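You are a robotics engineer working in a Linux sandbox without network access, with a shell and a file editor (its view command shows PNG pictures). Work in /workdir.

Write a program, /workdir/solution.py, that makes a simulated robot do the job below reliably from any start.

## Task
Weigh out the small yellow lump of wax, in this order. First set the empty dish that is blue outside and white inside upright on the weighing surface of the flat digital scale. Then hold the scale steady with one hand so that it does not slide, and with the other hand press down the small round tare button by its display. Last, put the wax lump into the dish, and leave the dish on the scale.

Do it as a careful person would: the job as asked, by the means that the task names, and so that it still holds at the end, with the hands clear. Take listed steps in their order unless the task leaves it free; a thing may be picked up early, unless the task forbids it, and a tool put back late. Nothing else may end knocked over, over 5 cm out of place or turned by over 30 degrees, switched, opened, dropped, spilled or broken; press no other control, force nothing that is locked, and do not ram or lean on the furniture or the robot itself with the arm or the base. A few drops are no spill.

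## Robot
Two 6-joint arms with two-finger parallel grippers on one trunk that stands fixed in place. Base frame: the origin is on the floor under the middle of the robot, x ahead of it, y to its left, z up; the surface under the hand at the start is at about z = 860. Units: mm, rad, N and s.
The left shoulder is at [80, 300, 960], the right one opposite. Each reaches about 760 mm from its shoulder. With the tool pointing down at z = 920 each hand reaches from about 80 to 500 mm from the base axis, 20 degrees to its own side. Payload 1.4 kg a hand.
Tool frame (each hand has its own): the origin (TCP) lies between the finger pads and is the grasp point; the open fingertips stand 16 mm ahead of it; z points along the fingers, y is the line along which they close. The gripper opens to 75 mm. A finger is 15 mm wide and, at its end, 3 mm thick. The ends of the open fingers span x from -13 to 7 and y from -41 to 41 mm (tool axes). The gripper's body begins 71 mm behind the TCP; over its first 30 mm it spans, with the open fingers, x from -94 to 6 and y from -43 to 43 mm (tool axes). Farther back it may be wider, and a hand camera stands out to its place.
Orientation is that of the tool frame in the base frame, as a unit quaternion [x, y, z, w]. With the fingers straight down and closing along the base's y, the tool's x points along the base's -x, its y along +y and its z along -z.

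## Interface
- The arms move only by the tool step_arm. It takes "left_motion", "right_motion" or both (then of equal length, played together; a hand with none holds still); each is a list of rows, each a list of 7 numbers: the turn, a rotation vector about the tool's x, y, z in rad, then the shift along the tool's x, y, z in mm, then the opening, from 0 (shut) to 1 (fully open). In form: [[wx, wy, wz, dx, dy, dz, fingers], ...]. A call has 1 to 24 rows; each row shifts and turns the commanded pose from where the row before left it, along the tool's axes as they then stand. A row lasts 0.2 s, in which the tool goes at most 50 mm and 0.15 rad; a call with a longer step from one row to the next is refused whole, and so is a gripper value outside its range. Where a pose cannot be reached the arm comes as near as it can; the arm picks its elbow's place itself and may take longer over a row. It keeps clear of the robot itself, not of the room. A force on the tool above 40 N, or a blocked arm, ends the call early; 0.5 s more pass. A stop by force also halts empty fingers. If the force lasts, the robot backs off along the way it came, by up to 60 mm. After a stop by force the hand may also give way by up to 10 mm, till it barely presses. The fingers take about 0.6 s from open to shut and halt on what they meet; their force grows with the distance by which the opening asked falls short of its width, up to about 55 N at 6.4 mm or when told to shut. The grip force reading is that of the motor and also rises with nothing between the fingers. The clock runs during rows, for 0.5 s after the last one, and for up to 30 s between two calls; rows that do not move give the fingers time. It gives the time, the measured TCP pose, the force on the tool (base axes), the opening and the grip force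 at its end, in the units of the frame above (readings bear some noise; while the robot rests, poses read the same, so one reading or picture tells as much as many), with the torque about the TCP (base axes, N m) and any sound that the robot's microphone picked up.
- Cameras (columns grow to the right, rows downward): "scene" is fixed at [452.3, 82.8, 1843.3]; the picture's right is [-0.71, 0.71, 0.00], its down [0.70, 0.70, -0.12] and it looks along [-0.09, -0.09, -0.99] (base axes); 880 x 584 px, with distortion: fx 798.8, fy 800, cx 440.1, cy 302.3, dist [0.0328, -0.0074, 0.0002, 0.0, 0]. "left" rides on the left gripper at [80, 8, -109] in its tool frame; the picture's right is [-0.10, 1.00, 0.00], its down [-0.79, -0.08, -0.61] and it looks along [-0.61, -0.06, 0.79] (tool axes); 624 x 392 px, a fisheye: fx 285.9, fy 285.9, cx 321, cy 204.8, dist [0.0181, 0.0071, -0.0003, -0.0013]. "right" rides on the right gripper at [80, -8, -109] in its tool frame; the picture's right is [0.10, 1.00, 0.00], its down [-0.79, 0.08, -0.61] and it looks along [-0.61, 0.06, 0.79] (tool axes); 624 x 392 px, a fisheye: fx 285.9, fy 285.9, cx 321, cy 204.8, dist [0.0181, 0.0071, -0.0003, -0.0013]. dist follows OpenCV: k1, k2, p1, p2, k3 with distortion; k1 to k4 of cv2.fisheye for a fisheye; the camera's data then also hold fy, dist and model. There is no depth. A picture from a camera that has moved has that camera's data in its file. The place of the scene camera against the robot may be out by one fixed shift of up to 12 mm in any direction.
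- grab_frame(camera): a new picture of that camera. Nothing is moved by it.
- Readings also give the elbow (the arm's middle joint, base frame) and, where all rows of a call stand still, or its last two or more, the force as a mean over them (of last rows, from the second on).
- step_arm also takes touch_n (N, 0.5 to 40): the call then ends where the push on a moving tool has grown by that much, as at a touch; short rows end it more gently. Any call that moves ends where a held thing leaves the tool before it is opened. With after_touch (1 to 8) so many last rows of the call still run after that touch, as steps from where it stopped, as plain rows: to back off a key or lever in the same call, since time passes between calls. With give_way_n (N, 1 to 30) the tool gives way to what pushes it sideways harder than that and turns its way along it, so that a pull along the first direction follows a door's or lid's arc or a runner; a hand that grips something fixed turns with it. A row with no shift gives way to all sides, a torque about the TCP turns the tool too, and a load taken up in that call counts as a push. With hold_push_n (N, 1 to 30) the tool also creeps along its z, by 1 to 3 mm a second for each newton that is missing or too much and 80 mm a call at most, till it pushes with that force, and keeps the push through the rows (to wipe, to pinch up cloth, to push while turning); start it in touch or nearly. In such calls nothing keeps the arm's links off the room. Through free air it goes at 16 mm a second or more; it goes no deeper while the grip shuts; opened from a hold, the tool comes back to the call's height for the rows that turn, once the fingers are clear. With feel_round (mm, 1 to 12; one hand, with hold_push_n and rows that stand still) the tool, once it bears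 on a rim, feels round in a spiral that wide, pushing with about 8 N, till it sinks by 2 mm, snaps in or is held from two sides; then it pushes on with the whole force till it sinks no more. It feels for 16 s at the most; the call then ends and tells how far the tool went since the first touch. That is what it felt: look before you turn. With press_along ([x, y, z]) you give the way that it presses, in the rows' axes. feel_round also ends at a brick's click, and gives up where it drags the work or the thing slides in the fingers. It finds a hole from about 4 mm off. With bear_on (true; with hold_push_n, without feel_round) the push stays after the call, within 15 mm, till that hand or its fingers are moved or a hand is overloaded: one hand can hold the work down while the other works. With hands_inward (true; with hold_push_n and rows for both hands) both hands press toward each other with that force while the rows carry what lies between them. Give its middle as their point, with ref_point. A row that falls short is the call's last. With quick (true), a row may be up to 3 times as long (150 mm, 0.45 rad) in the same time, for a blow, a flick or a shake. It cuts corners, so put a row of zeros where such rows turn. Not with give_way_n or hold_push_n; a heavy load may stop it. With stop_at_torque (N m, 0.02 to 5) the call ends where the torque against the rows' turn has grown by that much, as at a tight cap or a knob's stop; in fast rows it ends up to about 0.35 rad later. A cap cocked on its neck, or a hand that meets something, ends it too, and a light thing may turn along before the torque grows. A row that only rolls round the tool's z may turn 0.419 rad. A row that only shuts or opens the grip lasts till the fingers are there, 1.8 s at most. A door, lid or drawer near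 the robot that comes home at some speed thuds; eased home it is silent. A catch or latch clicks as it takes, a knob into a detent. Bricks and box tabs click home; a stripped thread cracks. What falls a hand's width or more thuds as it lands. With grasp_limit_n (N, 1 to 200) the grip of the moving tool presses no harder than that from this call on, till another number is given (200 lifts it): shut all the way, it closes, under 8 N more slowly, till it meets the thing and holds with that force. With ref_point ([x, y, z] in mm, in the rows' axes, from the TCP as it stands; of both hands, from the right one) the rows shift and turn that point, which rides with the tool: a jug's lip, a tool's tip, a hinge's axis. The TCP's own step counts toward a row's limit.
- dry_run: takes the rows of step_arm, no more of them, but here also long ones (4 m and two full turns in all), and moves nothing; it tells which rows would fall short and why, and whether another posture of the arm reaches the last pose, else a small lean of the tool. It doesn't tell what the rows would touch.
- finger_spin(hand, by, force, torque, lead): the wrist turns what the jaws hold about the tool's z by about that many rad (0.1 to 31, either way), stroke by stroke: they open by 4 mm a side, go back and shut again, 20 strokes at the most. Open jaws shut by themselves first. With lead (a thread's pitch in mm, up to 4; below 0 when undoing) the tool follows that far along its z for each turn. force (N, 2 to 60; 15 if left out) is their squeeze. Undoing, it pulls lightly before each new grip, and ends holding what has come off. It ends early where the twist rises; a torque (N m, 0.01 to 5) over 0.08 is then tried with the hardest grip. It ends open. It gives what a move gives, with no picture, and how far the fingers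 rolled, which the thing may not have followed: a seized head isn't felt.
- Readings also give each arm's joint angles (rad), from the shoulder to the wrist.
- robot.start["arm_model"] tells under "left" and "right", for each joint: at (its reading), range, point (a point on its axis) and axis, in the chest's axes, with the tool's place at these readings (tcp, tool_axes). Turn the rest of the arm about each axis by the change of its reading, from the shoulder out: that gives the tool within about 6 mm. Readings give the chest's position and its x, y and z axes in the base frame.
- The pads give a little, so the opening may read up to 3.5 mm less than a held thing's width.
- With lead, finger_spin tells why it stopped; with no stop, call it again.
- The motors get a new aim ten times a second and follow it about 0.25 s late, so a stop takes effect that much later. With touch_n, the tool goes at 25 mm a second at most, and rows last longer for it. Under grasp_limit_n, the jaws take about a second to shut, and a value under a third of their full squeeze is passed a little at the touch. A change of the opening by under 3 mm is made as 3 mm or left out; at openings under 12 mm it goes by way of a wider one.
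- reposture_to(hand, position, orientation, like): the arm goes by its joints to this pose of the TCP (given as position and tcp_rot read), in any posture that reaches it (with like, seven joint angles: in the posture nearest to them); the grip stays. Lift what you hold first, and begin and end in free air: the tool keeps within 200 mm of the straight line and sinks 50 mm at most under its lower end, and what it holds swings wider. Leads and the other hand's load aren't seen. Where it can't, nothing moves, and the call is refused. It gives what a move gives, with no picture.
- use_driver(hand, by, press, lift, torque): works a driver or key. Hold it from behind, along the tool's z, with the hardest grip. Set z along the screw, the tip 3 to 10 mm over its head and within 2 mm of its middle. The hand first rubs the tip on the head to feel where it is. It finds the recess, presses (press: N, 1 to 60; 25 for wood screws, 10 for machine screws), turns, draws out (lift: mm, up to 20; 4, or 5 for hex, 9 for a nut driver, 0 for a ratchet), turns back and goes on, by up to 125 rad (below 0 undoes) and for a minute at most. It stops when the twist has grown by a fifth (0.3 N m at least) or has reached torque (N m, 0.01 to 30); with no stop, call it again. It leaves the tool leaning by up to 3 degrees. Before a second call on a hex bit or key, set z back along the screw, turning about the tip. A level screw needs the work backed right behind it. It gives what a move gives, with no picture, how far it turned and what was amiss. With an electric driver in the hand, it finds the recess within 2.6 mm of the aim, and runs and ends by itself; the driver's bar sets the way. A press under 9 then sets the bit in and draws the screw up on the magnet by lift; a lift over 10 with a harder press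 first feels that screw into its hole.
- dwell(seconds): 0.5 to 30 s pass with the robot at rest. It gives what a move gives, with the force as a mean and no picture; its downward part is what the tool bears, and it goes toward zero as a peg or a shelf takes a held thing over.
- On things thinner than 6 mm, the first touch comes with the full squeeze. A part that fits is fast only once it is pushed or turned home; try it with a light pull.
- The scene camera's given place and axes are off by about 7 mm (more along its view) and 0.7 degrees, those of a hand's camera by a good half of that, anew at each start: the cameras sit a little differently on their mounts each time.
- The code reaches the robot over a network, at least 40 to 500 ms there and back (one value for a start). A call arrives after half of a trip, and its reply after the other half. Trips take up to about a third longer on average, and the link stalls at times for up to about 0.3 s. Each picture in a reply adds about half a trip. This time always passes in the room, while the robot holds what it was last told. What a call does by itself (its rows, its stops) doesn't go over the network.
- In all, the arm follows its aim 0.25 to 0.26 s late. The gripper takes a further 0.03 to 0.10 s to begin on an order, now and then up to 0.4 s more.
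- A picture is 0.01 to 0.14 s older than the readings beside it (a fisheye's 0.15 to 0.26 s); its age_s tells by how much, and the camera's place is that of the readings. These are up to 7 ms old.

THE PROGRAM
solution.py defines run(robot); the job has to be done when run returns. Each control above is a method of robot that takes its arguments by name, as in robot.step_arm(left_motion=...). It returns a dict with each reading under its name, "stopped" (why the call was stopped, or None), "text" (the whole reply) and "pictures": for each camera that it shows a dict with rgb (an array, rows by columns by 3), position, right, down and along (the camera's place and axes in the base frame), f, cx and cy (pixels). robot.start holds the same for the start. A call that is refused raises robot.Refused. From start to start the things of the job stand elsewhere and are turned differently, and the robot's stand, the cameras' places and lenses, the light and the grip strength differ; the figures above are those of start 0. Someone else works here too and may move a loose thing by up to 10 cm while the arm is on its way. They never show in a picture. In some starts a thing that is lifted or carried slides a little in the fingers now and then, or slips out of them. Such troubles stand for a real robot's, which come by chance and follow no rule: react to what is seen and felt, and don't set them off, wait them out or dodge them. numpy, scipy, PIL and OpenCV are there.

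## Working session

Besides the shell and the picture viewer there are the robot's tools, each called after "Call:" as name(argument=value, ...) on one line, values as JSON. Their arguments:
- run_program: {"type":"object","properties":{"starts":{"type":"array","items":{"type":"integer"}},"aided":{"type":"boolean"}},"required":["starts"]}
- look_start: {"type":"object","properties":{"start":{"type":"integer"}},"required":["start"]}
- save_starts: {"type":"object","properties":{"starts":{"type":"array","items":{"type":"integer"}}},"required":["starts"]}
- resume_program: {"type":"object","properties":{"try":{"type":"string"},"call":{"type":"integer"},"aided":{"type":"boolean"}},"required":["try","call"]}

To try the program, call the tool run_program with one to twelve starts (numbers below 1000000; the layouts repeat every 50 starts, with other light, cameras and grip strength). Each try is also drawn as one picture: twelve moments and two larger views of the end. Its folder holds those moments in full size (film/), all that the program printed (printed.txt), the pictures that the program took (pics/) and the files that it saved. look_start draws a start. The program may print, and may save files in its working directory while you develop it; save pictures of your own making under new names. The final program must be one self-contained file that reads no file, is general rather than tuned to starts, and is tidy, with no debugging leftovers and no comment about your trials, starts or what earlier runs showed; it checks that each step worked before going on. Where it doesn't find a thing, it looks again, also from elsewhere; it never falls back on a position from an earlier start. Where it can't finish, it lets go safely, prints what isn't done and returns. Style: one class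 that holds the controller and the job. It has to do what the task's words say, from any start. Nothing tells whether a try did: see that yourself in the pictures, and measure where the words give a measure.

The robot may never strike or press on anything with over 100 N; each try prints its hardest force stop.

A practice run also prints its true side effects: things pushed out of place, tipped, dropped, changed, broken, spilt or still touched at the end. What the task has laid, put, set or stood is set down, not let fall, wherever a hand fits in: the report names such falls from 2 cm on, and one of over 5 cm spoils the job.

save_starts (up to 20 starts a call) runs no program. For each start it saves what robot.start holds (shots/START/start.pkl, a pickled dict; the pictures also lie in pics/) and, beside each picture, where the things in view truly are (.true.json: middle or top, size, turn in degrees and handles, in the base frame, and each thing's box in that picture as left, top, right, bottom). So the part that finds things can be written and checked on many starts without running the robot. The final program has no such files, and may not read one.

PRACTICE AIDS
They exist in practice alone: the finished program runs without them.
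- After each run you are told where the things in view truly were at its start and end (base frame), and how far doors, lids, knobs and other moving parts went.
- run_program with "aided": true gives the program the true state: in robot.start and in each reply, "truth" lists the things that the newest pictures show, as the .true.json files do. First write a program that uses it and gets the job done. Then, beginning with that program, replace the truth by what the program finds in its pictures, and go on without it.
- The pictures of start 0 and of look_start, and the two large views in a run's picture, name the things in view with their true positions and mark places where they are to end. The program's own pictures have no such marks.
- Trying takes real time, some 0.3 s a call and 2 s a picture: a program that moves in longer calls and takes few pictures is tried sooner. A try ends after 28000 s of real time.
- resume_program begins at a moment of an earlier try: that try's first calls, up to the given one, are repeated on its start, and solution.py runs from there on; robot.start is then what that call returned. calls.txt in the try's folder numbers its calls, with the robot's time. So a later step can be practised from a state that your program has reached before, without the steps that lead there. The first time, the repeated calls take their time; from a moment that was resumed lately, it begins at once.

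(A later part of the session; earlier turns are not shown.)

Call:
run_program(starts=[22], aided=true)

```text
start 22: the program ran to its end; ended at 283 s after 131 calls; force stops 0; side effects: none; picture: runs/016_start22/film.png
truly, at the start (base frame, mm): weighing dish middle [447.0, 190.0, 875.0], turned -105.0 degrees; pigment scale pan top [473.0, -116.0, 878.0], turned -52.0 degrees; pigment scale middle [459.0, -127.0, 869.0], turned -52.0 degrees; pigment scale tare button middle [425.0, -223.0, 879.0], slid to -0.0 (shut 0.0, open 2.0); wax lump middle [500.0, -407.0, 865.0], turned 118.0 degrees; white tissue middle [697.0, -274.0, 861.0], its own corners [[668.0, -200.0, 861.0], [627.0, -312.0, 860.0], [725.0, -348.0, 860.0], [766.0, -236.0, 862.0]], 100% lying open; lilac tissue middle [699.0, -253.0, 860.0], its own corners [[677.0, -176.0, 860.0], [626.0, -284.0, 860.0], [721.0, -329.0, 860.0], [772.0, -221.0, 860.0]], 100% lying open; granite grinding slab middle [715.0, 385.0, 870.0], turned -87.0 degrees; pigment spoon middle [700.0, 225.0, 867.0], turned 5.0 degrees; pencil middle [721.0, -192.0, 863.0], turned 157.0 degrees; porcelain muller middle [635.0, 560.0, 911.0], turned -90.0 degrees; red pigment jar middle [732.0, -133.0, 917.0], turned -90.0 degrees; birch painting panel middle [730.0, -520.0, 869.0], turned -94.0 degrees; red-stained jar lid middle [697.0, -37.0, 865.0], turned 90.0 degrees; navy jar lid middle [734.0, 81.0, 865.0], turned -90.0 degrees; ochre pigment jar middle [794.0, -178.0, 918.0], turned -90.0 degrees
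truly, at the end (base frame, mm): weighing dish middle [501.0, -133.0, 893.0], turned -120.0 degrees; pigment scale pan top [473.0, -116.0, 878.0], turned -52.0 degrees; pigment scale middle [459.0, -127.0, 869.0], turned -52.0 degrees; pigment scale tare button middle [426.0, -224.0, 879.0], slid to -0.0 (shut 0.0, open 2.0); wax lump middle [511.0, -135.0, 891.0], turned 174.0 degrees; recipe card middle [430.0, -780.0, 860.0], its own corners [[388.0, -719.0, 860.0], [397.0, -846.0, 860.0], [472.0, -841.0, 860.0], [463.0, -714.0, 860.0]], 100% lying open; batch stamp middle [580.0, -720.0, 899.0], turned -90.0 degrees; birch painting panel middle [730.0, -520.0, 869.0], turned -94.0 degrees; granite grinding slab middle [715.0, 385.0, 870.0], turned -87.0 degrees
truly, parts that move: pigment scale tare button slides from 0 (shut) to 2 (open) mm: -0 at the start, -0 to 2 on the way, -0 at the end
the left hand was stopped (stopped in row 6 (left hand): the held thing left the tool; the commanded pose is now the measured one)
```

```bash
cd /workdir; ls; ls dev; ls runs | tail -20; wc -l dev/core.py dev/job.py
```

```text
__pycache__
dev
pics
runs
shots
solution.py
start0
viz
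cam.py
core.py
disp.py
ed.py
exp1_body.py
exp2.py
exp3.py
exp4.py
exp5.py
exp6.py
exp7.py
exp8.py
exp_head.py
exp_pre.py
job.py
kin.py
mk.sh
mont.py
ov.py
plot.py
show.py
summ.py
t1.py
t10.py
t11.py
t12.py
t13.py
t14.py
t15.py
t16.py
t17.py
t2.py
t3.py
t4.py
t5.py
t6.py
t7.py
t8.py
t9.py
tail.py
track.py
v0.py
v1.py
009_start0
009_start19
009_start8
010_start2
010_start8
011_start15
011_start29
011_start8
012_start19
012_start24
012_start29
012_start8
013_start0
013_start3
014_start20
014_start24
014_start5
014_start7
015_start22
016_start22
  479 dev/core.py
  471 dev/job.py
  950 total
```

```bash
cd /workdir; cat dev/core.py
```

```text
"""Weigh out a lump of wax: dish on the scale, tare with the scale held, wax into the dish.

The scene camera gives the rough layout. Every grasp and press is aimed with the hand's own
camera, relative to its fingertips, and heights are found by touch. Units: mm, rad, N.
"""
from itertools import product
from types import SimpleNamespace

import cv2
import numpy as np
from scipy import ndimage
from scipy.spatial.transform import Rotation

UP = np.array([0.0, 0.0, 1.0])
TABLE_Z = 860.0
HANDS = {"left": 1, "right": -1}
BACKLASH = np.array([0.0025, 0.008, 0.007, 0.005, 0.004, 0.004])  # How far each joint trails its command.
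LOOKOUTS = [(520, 170), (520, -270), (560, -30), (680, 200), (660, -300), (430, 330), (430, -430)]
STEPS = ["set the dish on the scale", "tare the scale while holding it", "put the wax into the dish"]

# The scale, in its own frame: origin in the middle of the glass, y away from the display.
SCALE_HALF = np.array([85.0, 110.0])
SCALE_HEIGHT = 18.0
SCALE_CORNER = 20.0
GLASS = 5.0
DISPLAY = np.array([0.0, -86.0, 0.0])
DISPLAY_HALF = np.array([30.0, 12.0])
BUTTON = np.array([55.0, -86.0, 3.0])
BUTTON_RADIUS = 9.0
PAN = np.array([0.0, 18.0, 0.0])
HOLD = np.array([-57.0, -82.0, 0.0])  # Beside the display, where a push is not weighed.
ZERO_WIDTH = (23.0, 35.0)  # The width of "0 g" on the display; the dish's weight has a digit more.

DISH_RADIUS = 40.6
DISH_HEIGHT = 30.0
DISH_DEPTH = 22.5
WALL_SLOPE = 26.0  # Degrees from the vertical, just under the rim.
WAX_HEIGHT = 10.0

# The hand, in the tool frame. A finger's y counts outward from its pad.
FINGERTIP = np.array([[6.0, 0.0, 15.0], [-5.0, 0.0, 15.0]])
PINCH = np.array([-0.5, 0.0, 10.0])
RIM_GRIP = np.array([-8.0, 0.0, -4.0])
FINGER_END = np.array([[-23, 0, -8], [-16, 0, 3], [-5, 0, 14.5], [6, 0.6, 15], [6, 2.6, 15], [6, 4.9, 1], [6, 7, -12]])
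FINGER = np.array([[7, -1, 16], [7, 4, 16], [7, 9, -12], [7, 25, -52], [7, 25, -68], [7, -1, -68],
                   [-6, -1, 16], [-18, -1, 3], [-62, -1, -55]], float)
FINGER_BALLS = np.array([[0, 2, 8, 9], [-6, 3, -10, 15], [-18, 8, -42, 28]], float)
BODY_BALLS = np.array([[-18, -32, -86, 27], [-18, 32, -86, 27], [-70, -32, -86, 27], [-70, 32, -86, 27],
                       [-45, 0, -125, 38], [35, 0, -115, 20], [86, 0, -117, 25]], float)


# ---------------------------------------------------------------- geometry and kinematics

def turn(vector):
    return Rotation.from_rotvec(vector).as_matrix()


def turn_of(matrix):
    return Rotation.from_matrix(matrix).as_rotvec()


def length(vector):
    return np.linalg.norm(vector, axis=-1)


def unit(vector):
    return vector / length(vector)[..., None]


def apart(a, b):
    """Distance as seen from above."""
    return length((a - b)[..., :2])


def spot_on(thing, point):
    return thing.at + point @ turn(thing.yaw * UP).T


def beyond_scale(scale, points):
    """How far the points lie outside the scale's outline, as seen from above."""
    local = (points - scale.at) @ turn(scale.yaw * UP)
    return length(np.maximum(np.abs(local[..., :2]) - SCALE_HALF, 0))


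def on_pan(dish, scale, within=36.0):
    return apart(dish.at, spot_on(scale, PAN)) < within


def read_arm(start, hand):
    model = start["arm_model"][hand]
    chest, chest_axes = np.array(start["chest position"]), np.array(start["chest axes"])
    used = np.ptp(model["range"], axis=1) > 0
    arm = SimpleNamespace(
        used=used, zero=np.array(model["at"])[used], limits=np.array(model["range"])[used] + [0.08, -0.08],
        pivots=chest + np.array(model["point"])[used] @ chest_axes,
        hinges=unit(np.array(model["axis"])[used] @ chest_axes), tcp=chest + np.array(model["tcp"]) @ chest_axes,
        axes=Rotation.from_matrix((np.array(model["tool_axes"]) @ chest_axes).T).as_matrix())
    upper, fore = np.diff(arm.pivots[1:4], axis=0)
    bend = np.arctan2(np.cross(upper, fore) @ arm.hinges[2], upper @ fore)
    arm.limits[2, 0] = arm.zero[2] - bend + 0.4  # The elbow is never quite straightened.
    return arm


def forward(arm, joints):
    """Tool places and axes, and the joints' pivots and hinges, for rows of joint angles."""
    axes, origin = np.tile(np.eye(3), (len(joints), 1, 1)), np.zeros((len(joints), 3))
    pivots, hinges = [], []
    for pivot, hinge, angles in zip(arm.pivots, arm.hinges, (joints - arm.zero).T):
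        pivots.append(origin + axes @ pivot)
        hinges.append(axes @ hinge)
        axes = axes @ turn(np.outer(angles, hinge))
        origin = pivots[-1] - axes @ pivot
    return origin + axes @ arm.tcp, axes @ arm.axes, np.stack(pivots, 1), np.stack(hinges, 1)


def inverse(arm, tcp, axes, lever=100.0):
    """Joint angles that come nearest to each pose, and by how much they miss it (a radian counts as lever mm)."""
    joints = np.tile(arm.zero, (len(tcp), 1))
    for _ in range(40):
        at, turned, pivots, hinges = forward(arm, joints)
        error = np.c_[tcp - at, lever * turn_of(axes @ turned.transpose(0, 2, 1))]
        effect = np.concatenate([np.cross(hinges, at[:, None] - pivots), lever * hinges], 2)
        square = effect @ effect.transpose(0, 2, 1) + np.multiply.outer(100 + 200 * length(error), np.eye(6))
        pull = (effect @ error[..., None])[..., 0]
        low, high = np.maximum(arm.limits[:, 0] - joints, -0.4), np.minimum(arm.limits[:, 1] - joints, 0.4)
        step, stiff = np.zeros_like(joints), np.zeros_like(joints)
        for _ in range(3):  # A joint that would pass its bound is held there, and the others make up for it.
            step = np.linalg.solve(square + stiff[..., None] * np.eye(6), (pull + stiff * step)[..., None])[..., 0]
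            stiff[(step < low) | (step > high)] = 1e9
            step = np.clip(step, low, high)
        joints += step
    return joints, length(error)


def arm_balls(arm, joints, gap):
    """Middles and radii of balls that cover fingers, gripper, camera, wrist and forearm."""
    tcp, axes, pivots, hinges = forward(arm, joints)
    finger = FINGER_BALLS + [0, gap / 2, 0, 0]
    tool = np.vstack([finger, finger * [1, -1, 1, 1], BODY_BALLS])
    wrist = [pivots[:, 4] + hinges[:, 4] * along for along in (-45, 0, 30)]
    forearm = [pivots[:, 3] + (pivots[:, 2] - pivots[:, 3]) * share for share in (0, 0.25, 0.5)]
    middles = np.concatenate([tcp[:, None] + tool[:, :3] @ axes.transpose(0, 2, 1), np.stack(wrist + forearm, 1)], 1)
    return middles, np.r_[tool[:, 3], [40.0] * 6]


def tool_axes(heading, tilt, lean, roll):
    """Fingers down, tilted ahead along the heading, leant sideways and rolled; all in degrees."""
    angles = np.stack(np.broadcast_arrays(heading, -np.asarray(tilt), lean), -1)
    return (Rotation.from_euler("ZYX", angles, degrees=True).as_matrix() @ np.diag([-1.0, 1.0, -1.0])
            @ turn(np.multiply.outer(np.radians(roll), UP)))


def lowest_edge(axes):
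    """Where the shut fingers, held so, first touch a level top: from the TCP, in base axes."""
    front = np.clip(0.5 - 2.5 * axes[..., 2, :1], 0, 1)
    return (axes @ (FINGERTIP[1] + front * (FINGERTIP[0] - FINGERTIP[1]))[..., None])[..., 0]


def options(*choices):
    return np.array(list(product(*choices)), float).T


# ---------------------------------------------------------------- cameras

def make_view(picture):
    rgb = np.ascontiguousarray(picture["rgb"], np.uint8)
    r, g, b = cv2.split(np.log(rgb.astype(np.float32) + 40))
    axes = np.array([picture[name] for name in ("right", "down", "along")], float).T
    at = np.array(picture["position"], float)
    return SimpleNamespace(
        rgb=rgb, tones=cv2.merge([(r + g + b) / 3, g - (r + b) / 2, r - b]), free=np.ones(r.shape, np.uint8),
        at=at, axes=Rotation.from_matrix(axes).as_matrix(), tip=None,
        focal=np.array([picture["f"], picture.get("fy", picture["f"])]), middle=np.array([picture["cx"], picture["cy"]]),
        dist=np.array(picture["dist"], float), fisheye=picture["model"] == "fisheye")


def project(view, points):
    x, y, z = np.moveaxis((points - view.at) @ view.axes, -1, 0)
    d = view.dist
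    if view.fisheye:
        r = np.hypot(x, y) + 1e-9
        t = np.minimum(np.arctan2(r, z), 1.6)
        k = t * np.polyval([d[3], d[2], d[1], d[0], 1], t * t) / r
        flat = np.stack([x * k, y * k], -1)
    else:
        x, y = x / np.maximum(z, 1), y / np.maximum(z, 1)
        r2 = np.minimum(x * x + y * y, 1.5)
        k = np.polyval([d[4], d[1], d[0], 1], r2) + 2 * (d[2] * y + d[3] * x)
        flat = np.stack([x * k + d[3] * r2, y * k + d[2] * r2], -1)
    return flat * view.focal + view.middle


def rays(view, pixels):
    matrix = np.array([[view.focal[0], 0, view.middle[0]], [0, view.focal[1], view.middle[1]], [0, 0, 1]])
    undistort = cv2.fisheye.undistortPoints if view.fisheye else cv2.undistortPoints
    flat = undistort(np.asarray(pixels, float).reshape(-1, 1, 2), matrix, view.dist).reshape(-1, 2)
    return unit(np.c_[flat, np.ones(len(flat))]) @ view.axes.T


def at_height(view, point, z):
    """Where the line of sight through the point comes to height z."""
    return view.at + (point - view.at) * (z - view.at[2]) / (point[2] - view.at[2])


def sample(image, pixels, how=cv2.INTER_LINEAR):
    pixels = np.asarray(pixels, np.float32)
    grid = pixels[None] if pixels.ndim == 2 else pixels
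    values = cv2.remap(image, grid, None, how, borderMode=cv2.BORDER_REPLICATE)
    return values[0] if pixels.ndim == 2 else values


def seen(view, pixels):
    inside = ((pixels > 3) & (pixels < np.array(view.free.shape[::-1]) - 4)).all(-1)
    return inside & (sample(view.free, pixels, cv2.INTER_NEAREST) > 0)


def hide_fingers(view, tcp, axes, gap):
    for side in (-1, 1):
        corners = (FINGER + [0, gap / 2, 0]) * [1, side, 1]
        ends = np.array(list(product(corners, corners)))
        lines = ends[:, :1] + np.linspace(0, 1, 9)[:, None] * (ends[:, 1:] - ends[:, :1])
        cv2.polylines(view.free, list(np.round(project(view, tcp + lines @ axes.T)).astype(np.int32)), False, 0, 3)
    view.free[-50:] = 0
    view.free[:] = ~ndimage.binary_fill_holes(view.free == 0)


def finger_offset(view, corners):
    """By how many pixels the dark end of a finger lies off its expected corners, and how clearly."""
    pixels = project(view, corners)
    along = np.diff(pixels, axis=0)
    out = unit(along[:, ::-1] * [1, -1])
    out = np.tile(out * np.sign(np.sum(out * (pixels[:-1] - pixels.mean(0)))), (5, 1)) * 1.5
    points = (pixels[:-1] + np.linspace(0.1, 0.9, 5)[:, None, None] * along).reshape(-1, 2)
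    offsets = np.mgrid[-30:30:0.4, -30:30:0.4].reshape(2, -1).T
    light = cv2.GaussianBlur(np.log(view.rgb.max(2).astype(np.float32) + 15), (0, 0), 0.7)
    outside, inside = (sample(light, offsets[:, None] + points + step) for step in (out, -out))
    marks = np.mean(np.sqrt(np.maximum(outside - inside, 0)), 1)
    return offsets[marks.argmax()], marks.max()


def camera_shift(view, tcp, axes, gap):
    """By how much a hand camera's given place is out (tool axes), judged by the open fingertips."""
    sights, across = [], axes[:, 1] * gap
    for side in (-1, 1):
        offset, mark = finger_offset(view, tcp + ((FINGER_END + [0, gap / 2, 0]) * [1, side, 1]) @ axes.T)
        if mark < 0.4:
            return None
        sights.append(rays(view, project(view, tcp + axes @ FINGERTIP[0] + side * across / 2) + offset)[0])
    ranges = np.linalg.lstsq(np.c_[-sights[0], sights[1]], across, rcond=None)[0]
    miss = length(ranges[1] * sights[1] - ranges[0] * sights[0] - across)
    shift = FINGERTIP[0] - (view.at + ranges @ sights / 2 - tcp) @ axes
    return shift if miss < 1.8 and length(shift) < 22 else None


# ---------------------------------------------------------------- finding things

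def steps(span, spacing):
    count = int(round(span / spacing))
    return (np.arange(count) + 0.5) / max(count, 1)


def outline(middle, half, corner, spacing):
    """Points and outward normals round a rectangle with rounded corners."""
    points, normals = [], []
    inner = np.asarray(half, float) - corner
    for quarter, sign in enumerate(([1, 1], [-1, 1], [-1, -1], [1, -1])):
        out = np.array([np.cos(quarter * np.pi / 2), np.sin(quarter * np.pi / 2)])
        along = np.array([-out[1], out[0]])
        side = 2 * abs(along @ inner)
        for s in steps(side, spacing):
            points.append(out * (abs(out @ inner) + corner) + along * side * (s - 0.5))
            normals.append(out)
        for s in steps(corner * np.pi / 2, spacing):
            normals.append(out * np.cos(s * np.pi / 2) + along * np.sin(s * np.pi / 2))
            points.append(inner * sign + corner * normals[-1])
    zeros = np.zeros(len(points))
    return np.c_[points, zeros] + middle, np.c_[normals, zeros]


def edge_model(*parts):
    """Join (points, normals, sign) parts; sign 1 is brighter outside, -1 inside, 0 either."""
    return SimpleNamespace(points=np.vstack([p[0] for p in parts]), normals=np.vstack([p[1] for p in parts]),
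                           sign=np.concatenate([np.broadcast_to(p[2], len(p[0])) for p in parts]))


def scale_edges(eye):
    """The scale's edges as they show from eye (in the scale's frame)."""
    points, normals = outline(np.zeros(3), SCALE_HALF, SCALE_CORNER, 6)
    near = np.sum((eye - points) * normals, 1) > 0
    points[near, 2] -= GLASS
    return edge_model((points, normals, near.astype(int)), (*outline(DISPLAY, DISPLAY_HALF, 0, 3), -1),
                      (*outline(BUTTON, [BUTTON_RADIUS] * 2, BUTTON_RADIUS, 3.5), 0))


def dish_edges(eye):
    return edge_model((*outline(np.zeros(3), [DISH_RADIUS] * 2, DISH_RADIUS, 4), -1))


# A thing's place is the middle of its top. The weights are for brightness, greenness and warmth.
SCALE = SimpleNamespace(edges=scale_edges, contrast=np.diag([1.0, 1.5, 1.0]), brighter=np.array([1.0, 2.0, 0.0]),
                        height=SCALE_HEIGHT, yaws=np.radians(np.arange(-180, 180, 4.0)))
DISH = SimpleNamespace(edges=dish_edges, contrast=np.diag([0.25, 0.0, 1.0]), brighter=np.array([0.1, 0.0, 1.0]),
                       height=DISH_HEIGHT, yaws=np.zeros(1))


def edge_distances(tones, kind):
    """Distance to the nearest edge: 16 maps by the way it brightens, then 8 by direction alone."""
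    fine = cv2.merge([cv2.GaussianBlur(c, (0, 0), s) for c, s in zip(cv2.split(tones), (0.8, 1.2, 1.2))])
    gy, gx = np.gradient(fine, axis=(0, 1))
    cx, cy = gx @ kind.contrast, gy @ kind.contrast
    spread, skew = np.sum(cx * cx - cy * cy, -1), 2 * np.sum(cx * cy, -1)
    angle = np.arctan2(skew, spread) / 2
    angle += np.pi * (np.cos(angle) * (gx @ kind.brighter) + np.sin(angle) * (gy @ kind.brighter) < 0)
    size = np.hypot(spread, skew) ** 0.5
    size = np.minimum(size / np.clip(2 * np.median(size), 0.006, 0.017) * 100, 20000)
    edges = cv2.Canny((size * np.cos(angle)).astype(np.int16), (size * np.sin(angle)).astype(np.int16),
                      100, 170, L2gradient=True) > 0
    edges &= (size > 1.25 * cv2.GaussianBlur(size, (0, 0), 3)) | (size > 600)
    maps = [cv2.distanceTransform((~edges | (np.cos(angle - k * np.pi / 8) < 0.93)).astype(np.uint8), cv2.DIST_L2, 5)
            for k in range(16)]
    return np.array(maps + [np.minimum(maps[k], maps[k + 8]) for k in range(8)])


def edge_slots(outward, sign):
    """Which of the distance maps holds edges with these normals in the picture."""
    k = np.round(np.arctan2(outward[:, 1], outward[:, 0]) / (np.pi / 8)).astype(int)
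    return np.where(sign == 0, 16 + k % 8, (k + 8 * (sign < 0)) % 16)


def sweep(view, kind, count, pitch=2.0):
    """The likeliest places and turns of a thing anywhere on the table, best first."""
    x, y = np.meshgrid(np.arange(240, 920, pitch), np.arange(-600, 600, pitch))
    places = np.stack([x, y, np.full_like(x, TABLE_Z + kind.height)], -1)
    pixels = project(view, places)
    match = np.maximum(1 - edge_distances(sample(view.tones, pixels), kind) / 2.5, 0)
    model = kind.edges(1000 * UP)
    pad = int(length(model.points).max() / pitch) + 2
    match = np.pad(np.where(seen(view, pixels), match, np.float32(0.15)), ((0, 0), (pad, pad), (pad, pad)))
    rows, columns = x.shape
    totals = []
    for yaw in kind.yaws:
        cells = np.round(model.points @ turn(yaw * UP).T / pitch).astype(int) + pad
        slots = edge_slots(model.normals @ turn(yaw * UP).T, model.sign)
        totals.append(sum(match[k, r:r + rows, c:c + columns] for k, (c, r, _) in zip(slots, cells)) / len(slots))
    total, turns = np.max(totals, 0), np.argmax(totals, 0)
    peaks = map(tuple, np.argwhere((total == ndimage.maximum_filter(total, 21)) & (total > 0.2)))
    return [SimpleNamespace(at=places[p], yaw=kind.yaws[turns[p]]) for p in sorted(peaks, key=lambda p: -total[p])[:count]]


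def evolve(score, crowd, size, rounds, random):
    """Improve the best of a crowd of guesses by differential evolution; best first."""
    marks = score(crowd)
    order = np.argsort(-marks)[:size]
    crowd, marks = crowd[order], marks[order]
    for _ in range(rounds):
        a, b, c = random.integers(size, size=(3, size))
        trial = crowd + random.uniform(0.2, 0.8, (size, 1)) * (crowd[a] - crowd[b])
        trial += random.uniform(0, 0.6, (size, 1)) * (crowd[np.argsort(-marks)[c // 5]] - crowd)
        new = score(trial)
        crowd[new > marks] = trial[new > marks]
        marks = np.maximum(marks, new)
    return crowd[np.argsort(-marks)], marks.max()


def fit(view, kind, guess):
    """Lay a thing's edges on the picture near a guess.

    A hand truly leans by some degrees against its readings. That lean about the fingertips is
    fitted too and taken out, so the result tells where the thing lies from the fingertips.
    """
    pivot = guess.at if view.tip is None else view.tip
    spread = np.array([3, 3, 5, 0.01, 0.01, 0.03] if view.tip is None else [14, 14, 8, 0.04, 0.04, 0.05])
    spread[5] *= len(kind.yaws) > 1
    model = kind.edges((view.at - guess.at) @ turn(guess.yaw * UP))
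    maps = edge_distances(view.tones, kind)
    stack = maps.reshape(-1, maps.shape[2])

    def pixels(crowd, points):
        x = crowd * spread
        level = points @ turn(np.outer(guess.yaw + x[:, 5], UP)).transpose(0, 2, 1)
        level += (guess.at - pivot + x[:, :3])[:, None]
        return project(view, pivot + level @ turn(x[:, 3:] * [1, 1, 0]).transpose(0, 2, 1))

    def slots_at(member):
        here, along, out = (pixels(member[None], model.points + step)[0]
                            for step in (0, np.cross(UP, model.normals), model.normals))
        across = (along - here)[:, ::-1] * [1, -1]
        return edge_slots(across * np.sign(np.sum(across * (out - here), 1))[:, None], model.sign)

    def gaps(crowd):
        where = pixels(crowd, model.points)
        return sample(stack, where + np.outer(slots, [0, maps.shape[1]])), seen(view, where)

    def score(crowd):
        gap, visible = gaps(crowd)
        return np.where(visible, np.maximum(1 - gap / reach, 0), 0.3).mean(1) - 0.003 * np.sum(crowd ** 2, 1)

    random = np.random.default_rng(0)
    results = []
    for _ in range(1 if view.tip is None else 3):
        crowd, slots = random.normal(size=(1500, 6)), slots_at(np.zeros(6))
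        for reach, size, rounds in ((12, 250, 10), (7, 150, 14), (4, 80, 16), (2.5, 40, 30)):
            crowd, mark = evolve(score, crowd, size, rounds, random)
            slots = slots_at(crowd[0]) if reach <= 4 else slots
        results.append((mark, crowd[:1], slots))
    mark, best, slots = max(results, key=lambda result: result[0])
    gap, visible = gaps(best)
    x = best[0] * spread
    return SimpleNamespace(at=guess.at + x[:3], yaw=guess.yaw + x[5], mark=mark,
                           share=np.sum((gap < 1.5) & visible) / max(visible.sum(), 0.45 * visible.size),
                           pixels=lambda points: pixels(best, points)[0])


def balanced(view):
    """The picture's logarithmic colours, with the pale table as zero."""
    log = np.log(cv2.GaussianBlur(view.rgb.astype(np.float32), (0, 0), 0.8) + 12)
    unclipped = log[view.rgb.max(2) < 252]
    return log - np.median(unclipped[unclipped[:, 2] >= np.percentile(unclipped[:, 2], 85)], 0)


def has_dish_colours(view, dish):
    """White inside, and some blue on the rim or the outer wall."""
    colours = balanced(view)

    def on_rings(*rings):
        pixels = dish.pixels(np.vstack([outline(z * UP, [r, r], r, 3)[0] for r, z in rings]))
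        return sample(colours, pixels)[seen(view, pixels)]

    inside, outside = on_rings((16, 0), (24, 0), (30, 0)), on_rings((41.5, 0), (43, 0), (41, -4), (39, -9))
    if len(inside) < 20 or len(outside) < 20:
        return False
    r, g, b = np.median(inside, 0)
    white = g > -1.0 and 0.0 < r - b < 0.35 and abs(g - (r + b) / 2) < 0.1
    return white and r - b - np.percentile(outside[:, 0] - outside[:, 2], 5) > 0.15


def find(view, kind, guess=None):
    """The scale or the dish: near the guess if it is clearly there, else wherever the picture shows it."""
    def fits(guesses, share):
        things = [fit(view, kind, each) for each in guesses]
        return [thing for thing in things if thing.share > share and (kind is SCALE or has_dish_colours(view, thing))]

    things = fits([guess], 0.55) if guess else []
    if not things or things[0].share < 0.75:
        things += fits(sweep(view, kind, 3), 0.65)
    return max(things, key=lambda thing: thing.mark, default=None)


def find_wax(view, z, near):
    """The yellow blob of the lump's size nearest to a place, taken to have its middle at height z."""
    r, g, b = cv2.split(balanced(view))
    yellow, hue = np.minimum(r, g + 0.05) - b, (r - g) / np.maximum(r - b, 0.01)
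    labels, _ = ndimage.label(ndimage.binary_fill_holes((yellow > 0.2) & (hue < 0.3)))
    circle = outline(np.zeros(3), [1, 1], 1, 0.25)[0][:, :2]
    lumps = []
    for label, box in enumerate(ndimage.find_objects(labels), 1):
        rows, columns = np.argwhere(labels[box] == label).T + [[box[0].start], [box[1].start]]
        if len(rows) < 20 or np.median(yellow[rows, columns]) < 0.26 or np.median(hue[rows, columns]) > 0.24:
            continue
        middle = np.array([columns.mean(), rows.mean()])
        sight = rays(view, middle)[0]
        at = at_height(view, view.at + sight, z)
        size = 4 * np.sqrt(np.abs(np.linalg.eigvalsh(np.cov(columns, rows)))) * length(at - view.at) / view.focal[0]
        around = sample(r - b, middle + circle * 2 * np.sqrt(len(rows) / np.pi))
        if sight[2] < 0 and size[0] > 7 and 11 < size[1] < 28 and np.percentile(around, 65) < 0.28:
            lumps.append(SimpleNamespace(at=at, yaw=0.0))
    return min((lump for lump in lumps if apart(lump.at, near) < 420), key=lambda lump: apart(lump.at, near), default=None)


def text_width(view, scale):
    """How wide the writing on the display is, or None if it cannot be made out."""
    x, y = np.meshgrid(np.arange(-27.5, 28, 0.5), np.arange(-7.5, 8, 0.5))
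    pixels = scale.pixels(DISPLAY + np.stack([x, y, 0 * x], -1).reshape(-1, 3)).reshape(*x.shape, 2)
    if seen(view, pixels).mean() < 0.97:
        return None
    face = cv2.GaussianBlur(sample(view.rgb.astype(np.float32).mean(2), pixels), (0, 0), 1)
    ink = np.sort(1 - face / np.maximum(ndimage.grey_closing(face, (31, 25)), 1), 0)[-10:].mean(0)
    width = np.ptp(x[0, ink >= 0.5 * ink.max()])
    return width if ink.max() > 0.15 and width > ZERO_WIDTH[0] else None
```

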